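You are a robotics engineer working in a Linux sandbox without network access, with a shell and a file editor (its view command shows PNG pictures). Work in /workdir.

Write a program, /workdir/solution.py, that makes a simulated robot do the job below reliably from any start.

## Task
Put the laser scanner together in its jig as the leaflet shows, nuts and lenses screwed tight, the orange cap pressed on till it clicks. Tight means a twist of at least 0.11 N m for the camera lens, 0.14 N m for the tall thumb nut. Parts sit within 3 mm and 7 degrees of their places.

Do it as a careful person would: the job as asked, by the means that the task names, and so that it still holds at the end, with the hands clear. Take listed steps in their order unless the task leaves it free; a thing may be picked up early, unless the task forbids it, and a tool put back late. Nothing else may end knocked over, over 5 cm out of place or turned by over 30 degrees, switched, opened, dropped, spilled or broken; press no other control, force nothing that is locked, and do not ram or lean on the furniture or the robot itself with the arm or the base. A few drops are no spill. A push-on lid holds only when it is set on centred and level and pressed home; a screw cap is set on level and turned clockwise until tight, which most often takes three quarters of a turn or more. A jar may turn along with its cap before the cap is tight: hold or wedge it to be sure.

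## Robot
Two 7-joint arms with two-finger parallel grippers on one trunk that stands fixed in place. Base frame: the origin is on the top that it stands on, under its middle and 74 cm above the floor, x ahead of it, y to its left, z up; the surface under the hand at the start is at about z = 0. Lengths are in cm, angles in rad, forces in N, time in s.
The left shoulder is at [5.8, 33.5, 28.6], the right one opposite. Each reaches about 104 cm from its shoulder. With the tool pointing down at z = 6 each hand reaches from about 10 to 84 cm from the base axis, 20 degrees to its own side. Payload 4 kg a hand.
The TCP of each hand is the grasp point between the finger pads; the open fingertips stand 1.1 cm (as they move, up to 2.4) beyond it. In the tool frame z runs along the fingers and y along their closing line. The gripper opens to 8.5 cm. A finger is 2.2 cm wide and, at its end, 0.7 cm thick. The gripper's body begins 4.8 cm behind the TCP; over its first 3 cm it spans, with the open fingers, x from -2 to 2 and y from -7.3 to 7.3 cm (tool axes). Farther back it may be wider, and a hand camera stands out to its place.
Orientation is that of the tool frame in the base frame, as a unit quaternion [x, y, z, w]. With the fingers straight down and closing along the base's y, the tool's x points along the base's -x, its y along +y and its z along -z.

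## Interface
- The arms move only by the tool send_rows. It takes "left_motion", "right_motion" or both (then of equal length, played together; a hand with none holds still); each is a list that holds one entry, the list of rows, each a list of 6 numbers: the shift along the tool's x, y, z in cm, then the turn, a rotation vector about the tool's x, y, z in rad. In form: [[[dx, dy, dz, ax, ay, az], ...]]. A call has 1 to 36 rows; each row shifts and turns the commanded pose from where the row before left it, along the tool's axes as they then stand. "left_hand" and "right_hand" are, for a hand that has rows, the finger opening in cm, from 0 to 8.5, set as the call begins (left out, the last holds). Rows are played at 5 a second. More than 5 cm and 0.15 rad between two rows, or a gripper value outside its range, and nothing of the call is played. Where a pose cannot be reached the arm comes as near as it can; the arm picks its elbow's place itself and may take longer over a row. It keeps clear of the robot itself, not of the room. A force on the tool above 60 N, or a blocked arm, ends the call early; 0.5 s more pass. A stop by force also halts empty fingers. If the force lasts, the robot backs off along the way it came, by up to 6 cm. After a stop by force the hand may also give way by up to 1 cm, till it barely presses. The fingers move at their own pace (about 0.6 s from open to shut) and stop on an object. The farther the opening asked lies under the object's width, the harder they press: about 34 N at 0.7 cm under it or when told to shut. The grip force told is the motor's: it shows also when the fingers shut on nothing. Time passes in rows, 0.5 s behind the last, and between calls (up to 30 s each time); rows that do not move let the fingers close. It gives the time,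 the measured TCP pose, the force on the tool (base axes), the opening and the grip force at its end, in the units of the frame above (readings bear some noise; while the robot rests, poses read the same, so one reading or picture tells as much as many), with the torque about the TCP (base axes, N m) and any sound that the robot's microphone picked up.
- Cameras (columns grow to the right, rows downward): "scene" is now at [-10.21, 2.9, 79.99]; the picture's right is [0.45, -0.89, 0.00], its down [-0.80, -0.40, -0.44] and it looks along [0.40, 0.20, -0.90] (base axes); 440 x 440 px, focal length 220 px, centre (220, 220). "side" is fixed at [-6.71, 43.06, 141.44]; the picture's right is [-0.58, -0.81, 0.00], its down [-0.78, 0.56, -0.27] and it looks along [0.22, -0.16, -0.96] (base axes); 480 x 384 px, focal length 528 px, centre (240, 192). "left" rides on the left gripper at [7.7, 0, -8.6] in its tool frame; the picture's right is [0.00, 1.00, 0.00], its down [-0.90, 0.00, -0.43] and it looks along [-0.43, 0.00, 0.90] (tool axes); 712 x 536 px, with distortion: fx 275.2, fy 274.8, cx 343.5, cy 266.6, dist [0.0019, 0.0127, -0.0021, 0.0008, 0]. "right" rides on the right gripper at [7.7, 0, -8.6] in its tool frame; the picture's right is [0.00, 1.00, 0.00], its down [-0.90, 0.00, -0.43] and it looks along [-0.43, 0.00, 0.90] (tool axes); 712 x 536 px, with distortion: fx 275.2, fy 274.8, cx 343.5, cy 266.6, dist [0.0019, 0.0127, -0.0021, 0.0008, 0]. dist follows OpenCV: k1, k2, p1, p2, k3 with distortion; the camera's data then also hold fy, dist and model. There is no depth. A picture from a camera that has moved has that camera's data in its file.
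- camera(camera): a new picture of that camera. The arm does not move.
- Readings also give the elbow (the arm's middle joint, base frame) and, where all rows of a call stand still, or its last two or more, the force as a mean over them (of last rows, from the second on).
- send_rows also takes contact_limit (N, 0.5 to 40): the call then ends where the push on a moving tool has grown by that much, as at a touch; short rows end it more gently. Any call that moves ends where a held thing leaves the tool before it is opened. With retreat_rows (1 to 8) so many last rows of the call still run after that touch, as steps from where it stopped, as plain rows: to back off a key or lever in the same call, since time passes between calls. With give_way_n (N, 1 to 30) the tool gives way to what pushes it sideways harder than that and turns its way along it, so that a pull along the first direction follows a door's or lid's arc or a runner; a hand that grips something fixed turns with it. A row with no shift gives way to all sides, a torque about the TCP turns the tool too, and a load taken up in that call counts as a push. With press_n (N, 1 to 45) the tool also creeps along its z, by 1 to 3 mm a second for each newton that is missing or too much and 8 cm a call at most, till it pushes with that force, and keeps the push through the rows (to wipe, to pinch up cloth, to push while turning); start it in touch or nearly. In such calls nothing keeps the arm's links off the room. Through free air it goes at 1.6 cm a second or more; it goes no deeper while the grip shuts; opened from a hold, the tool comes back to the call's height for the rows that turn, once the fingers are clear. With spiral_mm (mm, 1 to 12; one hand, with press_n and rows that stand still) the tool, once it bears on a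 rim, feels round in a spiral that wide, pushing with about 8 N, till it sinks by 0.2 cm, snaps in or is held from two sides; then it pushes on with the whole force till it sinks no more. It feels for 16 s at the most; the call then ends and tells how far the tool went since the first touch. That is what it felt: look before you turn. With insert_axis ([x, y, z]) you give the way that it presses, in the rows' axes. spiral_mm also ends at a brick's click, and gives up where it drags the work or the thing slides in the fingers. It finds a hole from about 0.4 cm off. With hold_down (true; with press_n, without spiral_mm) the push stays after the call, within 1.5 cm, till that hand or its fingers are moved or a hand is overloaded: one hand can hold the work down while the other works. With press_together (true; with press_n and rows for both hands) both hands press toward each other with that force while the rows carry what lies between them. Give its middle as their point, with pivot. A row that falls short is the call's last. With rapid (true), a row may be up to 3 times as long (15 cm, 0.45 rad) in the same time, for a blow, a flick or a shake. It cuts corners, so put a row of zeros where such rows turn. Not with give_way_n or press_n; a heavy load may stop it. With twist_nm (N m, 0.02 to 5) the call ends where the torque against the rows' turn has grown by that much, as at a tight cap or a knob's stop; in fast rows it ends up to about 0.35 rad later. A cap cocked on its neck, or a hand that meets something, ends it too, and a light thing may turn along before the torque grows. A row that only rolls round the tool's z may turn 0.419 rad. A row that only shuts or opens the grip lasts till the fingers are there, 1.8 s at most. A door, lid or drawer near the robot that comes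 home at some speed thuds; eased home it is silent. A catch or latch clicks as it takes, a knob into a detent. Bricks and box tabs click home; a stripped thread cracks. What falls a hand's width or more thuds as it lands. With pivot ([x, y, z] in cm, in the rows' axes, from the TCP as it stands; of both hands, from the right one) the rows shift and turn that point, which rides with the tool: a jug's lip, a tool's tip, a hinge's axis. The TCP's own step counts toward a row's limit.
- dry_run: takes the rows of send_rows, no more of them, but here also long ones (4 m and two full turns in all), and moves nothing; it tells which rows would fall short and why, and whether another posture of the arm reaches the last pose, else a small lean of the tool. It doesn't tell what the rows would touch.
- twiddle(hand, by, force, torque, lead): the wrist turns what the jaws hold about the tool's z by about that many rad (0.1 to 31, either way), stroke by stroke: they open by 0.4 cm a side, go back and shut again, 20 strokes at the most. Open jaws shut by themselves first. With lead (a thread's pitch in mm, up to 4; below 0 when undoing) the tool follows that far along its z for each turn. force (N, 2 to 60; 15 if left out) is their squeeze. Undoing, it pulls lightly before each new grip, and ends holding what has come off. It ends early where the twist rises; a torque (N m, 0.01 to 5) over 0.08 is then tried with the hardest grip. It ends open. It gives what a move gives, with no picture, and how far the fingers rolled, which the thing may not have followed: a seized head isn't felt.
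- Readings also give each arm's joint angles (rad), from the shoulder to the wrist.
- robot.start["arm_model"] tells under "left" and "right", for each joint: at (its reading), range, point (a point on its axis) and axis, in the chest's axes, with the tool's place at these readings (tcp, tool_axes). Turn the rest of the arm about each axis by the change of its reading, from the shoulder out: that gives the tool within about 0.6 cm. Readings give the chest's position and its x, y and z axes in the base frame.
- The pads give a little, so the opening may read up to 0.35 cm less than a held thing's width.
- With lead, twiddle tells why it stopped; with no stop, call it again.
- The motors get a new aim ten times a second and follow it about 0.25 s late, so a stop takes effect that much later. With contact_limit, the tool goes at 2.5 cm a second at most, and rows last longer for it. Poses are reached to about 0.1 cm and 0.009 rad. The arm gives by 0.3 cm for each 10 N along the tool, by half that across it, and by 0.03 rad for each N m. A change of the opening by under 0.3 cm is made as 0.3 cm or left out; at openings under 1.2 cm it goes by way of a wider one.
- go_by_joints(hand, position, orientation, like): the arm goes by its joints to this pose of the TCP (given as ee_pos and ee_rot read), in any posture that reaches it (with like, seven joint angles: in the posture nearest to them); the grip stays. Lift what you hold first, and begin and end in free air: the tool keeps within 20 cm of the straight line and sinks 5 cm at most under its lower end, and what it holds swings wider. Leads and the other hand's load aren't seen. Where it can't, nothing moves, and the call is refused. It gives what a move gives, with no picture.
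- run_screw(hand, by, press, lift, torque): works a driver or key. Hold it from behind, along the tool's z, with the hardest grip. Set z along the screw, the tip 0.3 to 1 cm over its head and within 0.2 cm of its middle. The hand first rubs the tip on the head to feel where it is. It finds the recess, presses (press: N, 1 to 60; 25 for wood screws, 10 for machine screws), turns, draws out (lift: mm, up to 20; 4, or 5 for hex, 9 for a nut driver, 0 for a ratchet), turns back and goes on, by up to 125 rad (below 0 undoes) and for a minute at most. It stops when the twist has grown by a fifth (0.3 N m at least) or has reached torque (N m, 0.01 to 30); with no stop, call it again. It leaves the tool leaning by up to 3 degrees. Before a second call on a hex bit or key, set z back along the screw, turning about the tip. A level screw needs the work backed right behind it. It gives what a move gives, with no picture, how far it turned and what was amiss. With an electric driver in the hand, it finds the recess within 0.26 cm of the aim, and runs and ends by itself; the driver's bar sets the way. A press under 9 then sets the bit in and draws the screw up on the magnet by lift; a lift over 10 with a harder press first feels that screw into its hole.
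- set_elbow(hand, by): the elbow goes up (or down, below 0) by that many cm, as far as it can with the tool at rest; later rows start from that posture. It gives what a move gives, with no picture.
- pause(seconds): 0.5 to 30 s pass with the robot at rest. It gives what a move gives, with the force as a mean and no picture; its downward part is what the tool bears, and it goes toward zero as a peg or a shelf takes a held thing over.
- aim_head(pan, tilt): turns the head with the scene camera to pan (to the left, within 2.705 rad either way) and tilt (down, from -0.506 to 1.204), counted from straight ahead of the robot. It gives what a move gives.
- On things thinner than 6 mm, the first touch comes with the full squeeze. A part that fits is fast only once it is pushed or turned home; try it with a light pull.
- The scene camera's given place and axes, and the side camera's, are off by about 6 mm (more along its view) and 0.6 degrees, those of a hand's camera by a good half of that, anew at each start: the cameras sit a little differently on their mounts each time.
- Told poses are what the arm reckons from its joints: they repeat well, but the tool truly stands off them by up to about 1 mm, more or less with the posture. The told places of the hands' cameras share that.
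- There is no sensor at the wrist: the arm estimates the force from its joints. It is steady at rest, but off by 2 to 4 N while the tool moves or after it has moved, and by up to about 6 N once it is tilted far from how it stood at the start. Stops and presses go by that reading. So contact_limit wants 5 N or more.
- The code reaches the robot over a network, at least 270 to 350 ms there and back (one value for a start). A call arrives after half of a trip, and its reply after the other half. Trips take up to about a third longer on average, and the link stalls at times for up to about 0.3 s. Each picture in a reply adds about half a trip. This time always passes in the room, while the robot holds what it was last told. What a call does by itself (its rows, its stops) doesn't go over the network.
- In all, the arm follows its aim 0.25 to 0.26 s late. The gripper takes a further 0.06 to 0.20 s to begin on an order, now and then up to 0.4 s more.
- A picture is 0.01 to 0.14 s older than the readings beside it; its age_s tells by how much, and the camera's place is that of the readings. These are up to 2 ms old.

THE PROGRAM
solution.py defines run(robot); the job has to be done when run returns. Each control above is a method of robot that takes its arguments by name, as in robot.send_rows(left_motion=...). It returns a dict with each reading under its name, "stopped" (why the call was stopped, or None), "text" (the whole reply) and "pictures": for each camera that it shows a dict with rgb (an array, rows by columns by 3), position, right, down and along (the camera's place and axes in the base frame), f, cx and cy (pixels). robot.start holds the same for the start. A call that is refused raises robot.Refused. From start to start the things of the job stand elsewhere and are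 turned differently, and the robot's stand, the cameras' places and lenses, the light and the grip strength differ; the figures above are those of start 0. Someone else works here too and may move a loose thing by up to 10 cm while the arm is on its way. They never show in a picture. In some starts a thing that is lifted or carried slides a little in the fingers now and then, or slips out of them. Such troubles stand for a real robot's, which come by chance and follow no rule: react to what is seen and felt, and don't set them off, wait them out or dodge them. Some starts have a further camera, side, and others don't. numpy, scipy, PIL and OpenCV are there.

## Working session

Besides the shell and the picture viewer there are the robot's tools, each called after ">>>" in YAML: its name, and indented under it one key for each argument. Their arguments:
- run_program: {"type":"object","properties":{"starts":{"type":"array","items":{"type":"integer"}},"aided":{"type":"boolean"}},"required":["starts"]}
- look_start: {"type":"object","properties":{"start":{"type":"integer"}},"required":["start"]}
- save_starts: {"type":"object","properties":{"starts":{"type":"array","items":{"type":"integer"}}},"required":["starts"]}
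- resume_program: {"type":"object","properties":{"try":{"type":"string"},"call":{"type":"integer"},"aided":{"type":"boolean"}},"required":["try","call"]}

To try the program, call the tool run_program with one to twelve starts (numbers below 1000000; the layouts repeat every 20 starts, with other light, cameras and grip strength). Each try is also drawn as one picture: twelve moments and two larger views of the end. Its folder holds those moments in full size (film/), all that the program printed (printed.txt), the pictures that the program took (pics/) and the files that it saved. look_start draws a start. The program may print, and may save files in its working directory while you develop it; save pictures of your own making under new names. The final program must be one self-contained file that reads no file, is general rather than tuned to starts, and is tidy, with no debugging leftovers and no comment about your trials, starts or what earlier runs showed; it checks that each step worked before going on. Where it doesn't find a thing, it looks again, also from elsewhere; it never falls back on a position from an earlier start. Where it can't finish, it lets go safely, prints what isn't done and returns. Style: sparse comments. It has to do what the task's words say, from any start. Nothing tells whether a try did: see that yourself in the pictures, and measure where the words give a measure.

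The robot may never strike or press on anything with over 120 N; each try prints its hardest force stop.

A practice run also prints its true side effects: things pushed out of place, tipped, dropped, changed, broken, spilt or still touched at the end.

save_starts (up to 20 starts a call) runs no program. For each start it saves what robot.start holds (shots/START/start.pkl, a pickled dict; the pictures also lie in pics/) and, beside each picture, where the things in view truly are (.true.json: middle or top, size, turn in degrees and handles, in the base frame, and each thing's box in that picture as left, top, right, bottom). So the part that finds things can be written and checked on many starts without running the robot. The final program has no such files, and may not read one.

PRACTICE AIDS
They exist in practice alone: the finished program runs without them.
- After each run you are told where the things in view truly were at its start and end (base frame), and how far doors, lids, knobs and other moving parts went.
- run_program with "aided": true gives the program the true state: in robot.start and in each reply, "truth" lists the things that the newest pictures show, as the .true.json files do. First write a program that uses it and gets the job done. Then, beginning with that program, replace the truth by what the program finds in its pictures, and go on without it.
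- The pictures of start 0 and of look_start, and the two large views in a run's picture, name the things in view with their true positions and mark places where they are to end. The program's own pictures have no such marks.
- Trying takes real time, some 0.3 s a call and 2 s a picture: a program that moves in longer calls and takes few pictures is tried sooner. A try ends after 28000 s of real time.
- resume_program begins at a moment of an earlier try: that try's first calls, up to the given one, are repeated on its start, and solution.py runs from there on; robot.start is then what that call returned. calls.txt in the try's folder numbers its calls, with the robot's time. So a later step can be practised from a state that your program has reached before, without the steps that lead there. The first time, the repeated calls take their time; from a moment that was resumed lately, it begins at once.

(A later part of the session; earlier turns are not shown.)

```bash
cd /workdir && wc -l src/*.py
```

```text
  126 src/a_geometry.py
   75 src/b_arm.py
  140 src/c_shapes.py
  155 src/d_parts.py
  400 src/e_vision.py
  172 src/f_room.py
  311 src/g_plan.py
  457 src/h_job.py
 1836 total
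```

```bash
cd /workdir && cat src/h_job.py
```

```text
# ---------------------------------------------------------------- the job

# In the leaflet's order. Places are in the shell's frame from its underside; entry is how far a part goes in.
Step = namedtuple("Step", "name x y foot entry host")
STEPS = [
    Step("shell", 0, 0, 0, 0.9, "jig"), Step("card", 0, CARD_Y, 0.35, 0.9, "shell"), Step("battery", 0, BATTERY_Y, 0.35, 0.9, "shell"),
    Step("laser", 0, 0, 0.4, 1.0, "shell"), *[Step("camera", CAMERA_X * a, 0, 0.4, 0.95, "shell") for a in BOTH],
    Step("cover", 0, 0, 1.4, 2.0, "shell"), *[Step("nut", STUD_X * a, 0, 3.6, 1.4, "shell") for a in BOTH],
    *[Step("ring", CAMERA_X * a, 0, 3.6, 1.0, "camera") for a in BOTH], Step("cap", 0, 0, 3.7, 0.9, "laser"),
    *[Step("lens", CAMERA_X * a, 0, 3.9, 0.7, "camera") for a in BOTH]]
UNDERSIDE = 1.5
SEARCH_ORDER = [("shell", "cover"), ("card", "battery"), ("laser", "ring", "cap"), ("lens", "camera", "nut")]
CLOSE_EYES = [(2, -9, 18), (2, 9, 18), (12, 0, 17)]
SNUG = np.array([0.12, 0.12, 0.04, 0.015, 0.015, 0.02])
GRIPPED = np.array([0.08, 0.04, 0.06, 0.005, 0.025, 0.005])
FINE = (0.2, 0.08)


def within(place, radius):
    return lambda places: norm((places - place)[:, :2]) < radius


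class Job(Planner):
    """Things of merit 0 are only supposed to be where they are: they have fallen, or been let go and not yet checked."""

    def __init__(self, robot):
        super().__init__([Arm(robot, side) for side in SIDES])
        self.robot, self.setbacks = robot, 0

    # ---- getting about

    def travel(self, arm, stance, opening=None):
        if not self.other(arm).is_parked:
            self.park(self.other(arm))
        arm.is_parked = False
        self.fly(arm, stance, opening)

    def fly(self, arm, stance, opening=None):
        if opening is not None and abs(arm.width - opening) > 0.25:
            arm.set_jaws(opening)
        above, *swings = self.route(arm, stance)
        if gap(above.tool, arm.pose)[0] > 0.1:
            arm.move(above.tool)
        for tool, q in swings:
            arm.swing(q, tool)
        if gap(arm.pose, stance.tool)[0] > 0.1:
            arm.move(stance.tool)

    def park(self, arm):
        self.fly(arm, arm.parking)
        arm.is_parked = True

    def backed(self, arm, stance, motion):
        """The stance after a straight move from it."""
        tool = shift(*motion) @ stance.tool
        return Stance(tool, follow(arm.side, stance.q, line(stance.tool, tool))[-1])

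    # ---- looking

    def view(self, picture, arm=None):
        view = View(picture) if arm is None else View(picture, arm.mount, arm.width)
        hide_rod(view, MAST * [[1], [0.8]], 6)
        for each in self.arms:
            each.hide(view, each is arm)
        return view

    def picture(self, arm, masked=True):
        view = self.view(self.robot.camera(camera=arm.side)["pictures"][arm.side], arm)
        arm.correct(view.carrier)
        return self.room.mask(view) if masked else view

    def look(self, aim, eyes, arm=None, yaw=None, masked=True):
        """Pictures of the aim from these places around it, by this arm if it can."""
        options = []
        for each in sorted(self.arms, key=lambda each: (each is not arm, each.is_parked)):
            cost, stances = self.vantage(each, aim, eyes, yaw)
            options.append((cost + 1.5 * len(options), len(options), each, stances))
            if cost < 2.5:
                break
        cost, _, arm, stances = min(options)
        views = []
        for stance in stances if np.isfinite(cost) else ():
            self.travel(arm, stance, 8.5)
            views.append(self.picture(arm, masked))
        return views

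    def look_closely(self, aim, arm):
        """After a setback, from another side."""
        return self.look(aim, CLOSE_EYES, arm, RNG.uniform(-PI, PI) if self.setbacks else None)

    def sweep(self, masked=True, again=False):
        """Pictures from along the table, each half by its own arm."""
        room, views = self.room, []
        ys = np.linspace(room.right + 18, room.left - 16, 9) + again * RNG.uniform(-4, 4)
        for arm in sorted(self.arms, key=lambda arm: arm.is_parked):
            sign = SIDES[arm.side]
            for i, y in enumerate(sorted((y for y in ys if (y - 12) * sign > 0), key=lambda y: -y * sign)):
                x = (room.far - 8) / 2 + (RNG.uniform(-12, 12) if again else 7 * (-1) ** i)
                yaw = RNG.uniform(PI / 2, 3 * PI / 2) if again else PI + sign * PI / 2
                try:
                    views += self.look(np.array([x, y, 0]), [(6, 0, 30)], arm, yaw, masked)
                except Setback:
                    continue
        return views

    def on_table(self, places):
        x, y, _ = places.T
        return (x > 0) & (x < self.room.far - 1) & (y > self.room.right) & (y < self.room.left)

    def missing(self):
        return [step.name for step in STEPS[sum(part.merit > 0 for part in self.placed):]]

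    def recognise(self, views, groups, names, hints=()):
        for group in groups:
            wanted = [name for name in names if name in group]
            for _ in range(2):
                found = find(wanted, views, self.things(), self.on_table, hints) if wanted else []
                for thing in found:
                    (self.loose if thing.kind.leans else self.fixed).append(thing)
                    wanted.remove(thing.kind.name)
                if not found:
                    break

    def survey(self):
        hints, views = self.loose, self.sweep(again=True)
        self.loose = []
        self.recognise(views, SEARCH_ORDER, self.missing(), hints)

    def prepare(self):
        """Learn the room, calibrate the hand cameras on the jig, and find all things."""
        views = [self.view(self.robot.start["pictures"]["scene"])]
        for pan in (-0.35, 0.55):
            self.robot.aim_head(pan=pan, tilt=1.0)
            views.append(self.view(self.robot.camera(camera="scene")["pictures"]["scene"]))
        self.furnish(views)
        for arm in sorted(self.arms, key=lambda arm: norm(arm.parking.q - arm.q)):
            self.park(arm)
        survey = self.sweep(masked=False)
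        self.furnish(views + survey)
        survey = list(map(self.room.mask, survey))
        for _ in range(3):
            self.recognise(survey, [("jig",)], ["jig"])
            if self.fixed:
                break
            survey = self.sweep(again=True)
        else:
            raise Setback("the jig is nowhere to be seen")
        jig = self.fixed[0]
        for arm in sorted(self.arms, key=lambda arm: arm.is_parked):
            x, y, _ = shoulder(arm.side) - jig.place
            for turned in (-1.6, 0, 1.6):
                survey += self.look(jig.place, [(7, 0, 24)], arm, np.arctan2(y, x) + turned * SIDES[arm.side])
        calibrate(jig, [view for view in survey if norm(view.camera[:3, 3] - jig.place) < 42], [arm.mount for arm in self.arms])
        boards = ("optics board", "casing board")
        self.recognise(survey, [SEARCH_ORDER[0], boards, *SEARCH_ORDER[1:]], [*boards, *self.missing()])

    def furnish(self, views):
        self.room = Room(views)
        for arm in self.arms:
            arm.parking = self.parking(arm)

    def inspect(self, views, place, radius, names):
        """Find anew the loose things around a place, and those named."""
        near = [thing for thing in self.loose if within(place, radius)(thing.place[None])[0]]
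        self.loose = [thing for thing in self.loose if thing not in near]
        names = [thing.kind.name for thing in near] + [name for name in names if all(thing.kind.name != name for thing in near)]
        found = find(names, views, self.things(), within(place, radius + 1), near, 0.25) if views else []
        self.loose += found
        return found

    def locate(self, name, seat):
        """A loose thing of this name, seen from close by. One that has gone astray comes first."""
        nearby = []
        for _ in range(6):
            guesses = nearby or [thing for thing in self.loose if thing.kind.name == name]
            if not guesses:
                self.survey()
                continue
            guess = max(guesses, key=lambda thing: thing.merit or np.inf)
            move = self.plan(guess, seat) if guess.merit else None
            views = self.look_closely(guess.place, move and move.arm)
            if guess.merit:
                rivals = [rival for rival in SEARCH_ORDER[-1] if name in SEARCH_ORDER[-1] and rival in self.missing()]
                found = [thing for thing in self.inspect(views, guess.place, 4.0, rivals) if thing.kind.name == name]
                if found:
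                    return self.righted(min(found, key=lambda thing: norm(thing.place - guess.place)))
            else:
                self.loose.remove(guess)
            nearby = find([name], views, self.things(), within(guess.place, 18)) if views else []
            self.loose += nearby
        raise Setback(f"no {name} is to be found")

    def righted(self, thing):
        """Where its top and bottom look alike, a thing is taken to stand upright, or to have toppled off its board."""
        top = 50 * UP + sum(thing.place - board.place for board in self.fixed if board.kind.name == "casing board")
        thing.T = max(thing.T @ thing.kind.alikes, key=lambda T: round(T[:3, 2] @ top, 3))
        return thing

    def align(self, views, others=()):
        """Fit the jig and what is in it to the views. Returns by how much it seems too high."""
        body = [self.fixed[0], *self.placed]
        motion, (borne, length) = refine([thing for thing in body if thing.merit], views, others,
                                         np.array([0.2, 0.2, 0.1, 1e-4, 1e-4, 0.01]), (0.3, 0.12, 0.07))
        if borne < 0.2 * length:
            raise Setback("the jig can't be made out")
        for thing in body:
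            thing.T = raised(motion, -motion[2, 3]) @ thing.T
        return motion[2, 3]

    def seat(self, step):
        """Where a part belongs, going by what it goes on or in."""
        frame = (self.placed or self.fixed)[0].T
        seat = flat(*frame[:2, 3], UNDERSIDE, yaw_of(frame)) @ shift(step.x, step.y, step.foot + SHAPES[step.name].height / 2)
        for host in self.placed[1:]:
            if host.kind.name == step.host and norm((host.T - seat)[:2, 3]) < 1:
                seat[:2, 3] = (seat + host.T)[:2, 3] / 2
        return seat

    # ---- handling

    def pick(self, thing, move):
        arm, grip, kind = move.arm, move.grip, thing.kind
        self.travel(arm, self.backed(arm, move.pick, -STANDOFF * move.pick.tool[:3, 2]), min(grip.width + move.play, 8.5))
        seen = Judge(kind, [self.picture(arm)], self.things(thing)).fit(thing.T, SNUG, FINE)
        if seen.merit < 0.08:
            raise Setback(f"the {kind.name} is no longer there")
        tool = seen.T @ inv(thing.T) @ move.pick.tool
        goal = raised(tool, -0.15 * (np.ptp(apply(thing.T, kind.hull)[:, 2]) < 0.5))
        arm.move(goal @ shift(z=-4))
        for _ in range(2):
            if arm.move(goal, 0.5, touch=8) or gap(arm.pose, goal)[0] < 0.3:
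                break
        else:
            arm.move(goal @ shift(z=-STANDOFF))
            raise Setback(f"something is in the way of the {kind.name}")
        arm.set_jaws(0)
        if not -0.45 < arm.width - grip.width < 0.3:
            self.let_go(arm, grip.width + move.play)
            raise Setback(f"the fingers missed the {kind.name}")
        self.loose.remove(thing)
        arm.held, arm.grip = Thing(kind, inv(arm.pose) @ tool @ inv(move.hold)), grip
        arm.move(raised(arm.pose, 1.8), 0.6)

    def let_go(self, arm, opening):
        arm.held = None
        arm.set_jaws(opening)
        arm.move(arm.pose @ shift(z=-STANDOFF), 1.5)

    def lower(self, arm, target, entry):
        """Come down on the target till it is felt there, or twice at one height."""
        arm.move(raised(target, entry + 0.3), 1.0, touch=10)
        height = np.inf
        for _ in range(4):
            arrived = arm.move(raised(target, -0.5), 0.16, touch=5)
            before, height = height, (arm.pose - target)[2, 3]
            if arrived or height < 0.25 or before - height < 0.15:
                break

    def set_down(self, arm, stance):
        self.travel(arm, self.backed(arm, stance, [0, 0, 4]))
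        self.lower(arm, stance.tool, 1.2)
        self.loose.append(Thing(arm.held.kind, FLAT.rested(arm.held.kind, (stance.tool @ arm.held.T)[None])[0]))
        self.let_go(arm, arm.grip.width + 1.4)

    def put_aside(self, arm):
        """Set what is held down in the open, as near upright as it goes."""
        relief = Relief(self.things())
        for face in sorted((face for face, _, _ in arm.grip.rests), key=tilt_of):
            _, stance = self.spot(arm, arm.grip, inv(arm.held.T), face, arm.pose[:3, 3], relief, [arm])
            if stance:
                return self.set_down(arm, stance)
        raise Setback(f"there is no place for the {arm.held.kind.name}")

    def sight_held(self, arm, view, doubt):
        """Find how the part sits between the pads. Tells whether, beyond that doubt, it has slid."""
        tool, taken, tips = arm.pose, arm.held.T, shift(z=fingertip(arm.grip.width) - 0.5)
        judge = Judge(arm.held.kind, [view], [], loose=False)
        firm = judge.fit(tool @ taken, GRIPPED, FINE, tool[:3, :3])
        sunk, pitch = grid([0, 0.35, 0.7, 1.1], [-0.25, -0.12, 0, 0.12, 0.25])
        slid = max((judge.fit(T, GRIPPED * [1, 1, 2, 1, 2, 1], FINE, tool[:3, :3])
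                    for T in raised(tool, -sunk) @ tips @ turn("y", pitch) @ inv(tips) @ taken), key=lambda thing: thing.merit)
        distance, angle = gap(slid.T, firm.T)
        has_slid = slid.merit > (1 + doubt) * firm.merit + 0.03 and (distance > 0.25 or angle > 0.07)
        arm.held.T = inv(tool) @ (slid if has_slid else firm).T
        return has_slid

    def hover(self, arm, step):
        """Bring the held part over its seat. Returns the turn in which it is to go in."""
        grip, hold = arm.grip, arm.held.T
        turns = grip.turns[grip.turns[:, 2, 2] > 0]
        (cost, stances), = self.reaches([arm], grip, inv(hold)[None], self.seat(step) @ turns, grip.width + RELEASE,
                                        Relief(self.things()))
        askew = tilt_of(DOWN @ hold) > 0.08 or norm(hold[:2, 3]) > 0.25
        if not np.isfinite(cost).any() or step.name in THREADS and askew:
            raise Setback(f"the {step.name} can't be put in as it is held")
        number = cost.argmin()
        self.travel(arm, self.backed(arm, Stance(stances.tool[0, number], stances.q[0, number]), [0, 0, step.entry + 3]))
        return turns[number]

    def insert(self, arm, step):
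        """Put the held part in its seat, or on the start of its thread.

        If it stays too high but is twice caught from both sides, it has slid unseen and is in all the same.
        """
        stop = THREADS[step.name].length if step.name in THREADS else 0
        turned, arm.heard, caught = self.hover(arm, step), "", 0
        for tries in range(5):
            arm.move(raised(self.seat(step) @ turned @ inv(arm.held.T), step.entry + 1.3), 1.0)
            view = self.picture(arm)
            if self.sight_held(arm, view, 0.1 if tries else 0.35):
                turned = self.hover(arm, step)
                continue
            arm.correct(raised(arm.pose, -self.align([view], [Thing(arm.held.kind, arm.pose @ arm.held.T)])))
            start = raised(self.seat(step) @ turned @ inv(arm.held.T), stop)
            self.lower(arm, start, step.entry - stop)
            for options in {}, {"spiral_mm": 4}:
                arm.press(13 if step.name == "cap" else 8, **options)
                caught += "two sides" in arm.stopped
                if (arm.pose - start)[2, 3] < min(0.35, (step.entry - stop) / 2 + 0.03) or "snap" in arm.heard or caught > 1:
                    return
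            arm.move(raised(arm.pose, 1.5), 0.5)
        raise Setback(f"the {step.name} won't go in")

    def screw(self, arm, step):
        """Turn the part down its thread till it has twice stopped at the torque; if that goes amiss, off again."""
        thread, part, axis = THREADS[step.name], arm.held, arm.pose @ arm.held.T
        lowest = self.seat(step)[2, 3] - part.kind.shape.height / 2 + thread.tips + 0.1 + fingertip(arm.grip.width)
        arm.held, whole, turned, stops = None, 2 * PI * thread.length / thread.pitch, 0.0, 0
        while turned < 1.5 * whole + 8:
            rolled = arm.twiddle(13 if turned else 3, thread.torque, thread.pitch)
            stopped = "torque asked" in arm.stopped or "too hard" in arm.stopped
            turned, stops = turned + max(rolled, 0.5), stops + stopped
            if "hold nothing" in arm.stopped:
                self.loose.append(Thing(part.kind, self.seat(step), 0))
                self.let_go(arm, arm.grip.width + RELEASE)
                raise Setback(f"the {step.name} has come off")
            if stopped and stops > 1 and (rolled < 0.8 or turned > 0.8 * whole):
                if turned > 0.5 * whole:
                    return
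                break
            height = lowest + thread.length * max(1 - turned / whole, 0)
            arm.move(flat(*axis[:2, 3], height, yaw_of(arm.pose) + PI) @ DOWN, 0.5, touch=10)
        for _ in range(6):
            arm.twiddle(-13, 1.0, thread.pitch)
            if abs(arm.width - arm.grip.width) < 0.35:
                arm.held = part
                arm.move(raised(arm.pose, 2.5), 0.5)
                raise Setback(f"the {step.name} doesn't draw tight")
        self.let_go(arm, arm.grip.width + RELEASE)
        raise Defeat(f"the {step.name} is jammed on its thread")

    def click(self, arm, cap):
        """Push on the cap's top with shut fingers. Tells whether it has clicked."""
        for force in (18, 28):
            if "snap" not in arm.heard:
                arm.set_jaws(0)
                self.lower(arm, pose(arm.pose[:3, :3], cap.place + (cap.kind.shape.height / 2 + fingertip(0)) * UP), 1.0)
                arm.press(force)
                arm.move(raised(arm.pose, 5))
        return "snap" in arm.heard

    def review(self, arm, part):
        """Tell whether the part is seen in its place, and note where the parts that take others have settled."""
        views, known = self.look_closely(part.place, arm), self.things(part)
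        self.align(views, [part])
        judge, sigma = Judge(part.kind, views, known, loose=False), SNUG * [1, 1, 2, 2, 2, 1]
        fits = [judge.fit(raised(part.T, height), sigma, FINE) for height in (0, 0.7)]
        if fits[0].merit < 0.33:
            fits += [judge.fit(thing.T, sigma, FINE) for thing in find([part.kind.name], views, known, within(part.place, 3))]
        best = max(fits, key=lambda thing: thing.merit * (1.1 if thing is fits[0] else 1))
        distance, angle = part.kind.gap(best.T, part.T)
        if best.merit < 0.2 or distance > 0.3 or angle > 0.12:
            return False
        for thing in self.placed:
            if thing is part or thing.kind.name in ("shell", "camera", "laser"):
                thing.T = refine([thing], views, self.things(thing), SNUG * [1, 1, 0.1, 0.01, 0.01, 0.5], FINE)[0] @ thing.T
        return True

    # ---- the steps

    def carry(self, step):
        """Take the step's part to its seat, or a stage nearer."""
        thing = self.locate(step.name, self.seat(step))
        move = self.plan(thing, self.seat(step))
        if move is None:
            thing, move = self.clearing(thing)
        arm = move.arm
        self.pick(thing, move)
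        if move.outcome:
            return self.set_down(arm, move.outcome)
        self.insert(arm, step)
        if step.name in THREADS:
            self.screw(arm, step)
        self.placed.append(Thing(thing.kind, self.seat(step), float(step.name in THREADS)))
        self.let_go(arm, arm.grip.width + RELEASE)

    def advance(self):
        arm = min(self.arms, key=lambda arm: arm.is_parked)
        if arm.held:
            self.put_aside(arm)
        elif self.placed and not self.placed[-1].merit:
            part = self.placed[-1]
            part.merit = float(self.click(arm, part) if part.kind.name == "cap" else self.review(arm, part))
            if not part.merit:
                self.loose.append(self.placed.pop())
                raise Setback(f"the {part.kind.name} is not in its place")
        else:
            self.carry(STEPS[len(self.placed)])

    def recover(self, setback):
        """Note what has fallen. After every third setback, search the whole table for the part."""
        self.setbacks += 1
        if self.setbacks % 3 == 0 and self.missing():
            self.loose = [thing for thing in self.loose if thing.kind.name != self.missing()[0] or not thing.merit]
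        for arm in self.arms:
            if arm.held and isinstance(setback, Slip):
                self.loose.append(Thing(arm.held.kind, pose(p=arm.pose[:3, 3] * [1, 1, 0] + UP), 0))
                arm.held = None

    def assemble(self):
        for left in range(len(self.missing()), 0, -1):
            self.setbacks, trouble = 0, "it won't be brought into a hold that serves"
            for _ in range(24):
                try:
                    self.advance()
                except Setback as setback:
                    self.recover(setback)
                    trouble = setback
                if len(self.missing()) < left:
                    break
            else:
                raise Defeat(trouble)

    def retire(self, arm):
        """Set down what is held, if need be right below, and clear the way."""
        if arm.held:
            with contextlib.suppress(Setback):
                self.put_aside(arm)
        with contextlib.suppress(Setback):
            if arm.held:
                arm.move(raised(arm.pose, -arm.pose[2, 3]), 0.5, touch=8)
                self.let_go(arm, arm.grip.width + RELEASE)
            if arm.parking and not arm.is_parked:
                self.park(arm)


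def run(robot):
    job = Job(robot)
    try:
        job.prepare()
        job.assemble()
    except Defeat as defeat:
        print(f"Not done: {', '.join(job.missing())}; {defeat}.")
    for arm in job.arms:
        job.retire(arm)
```

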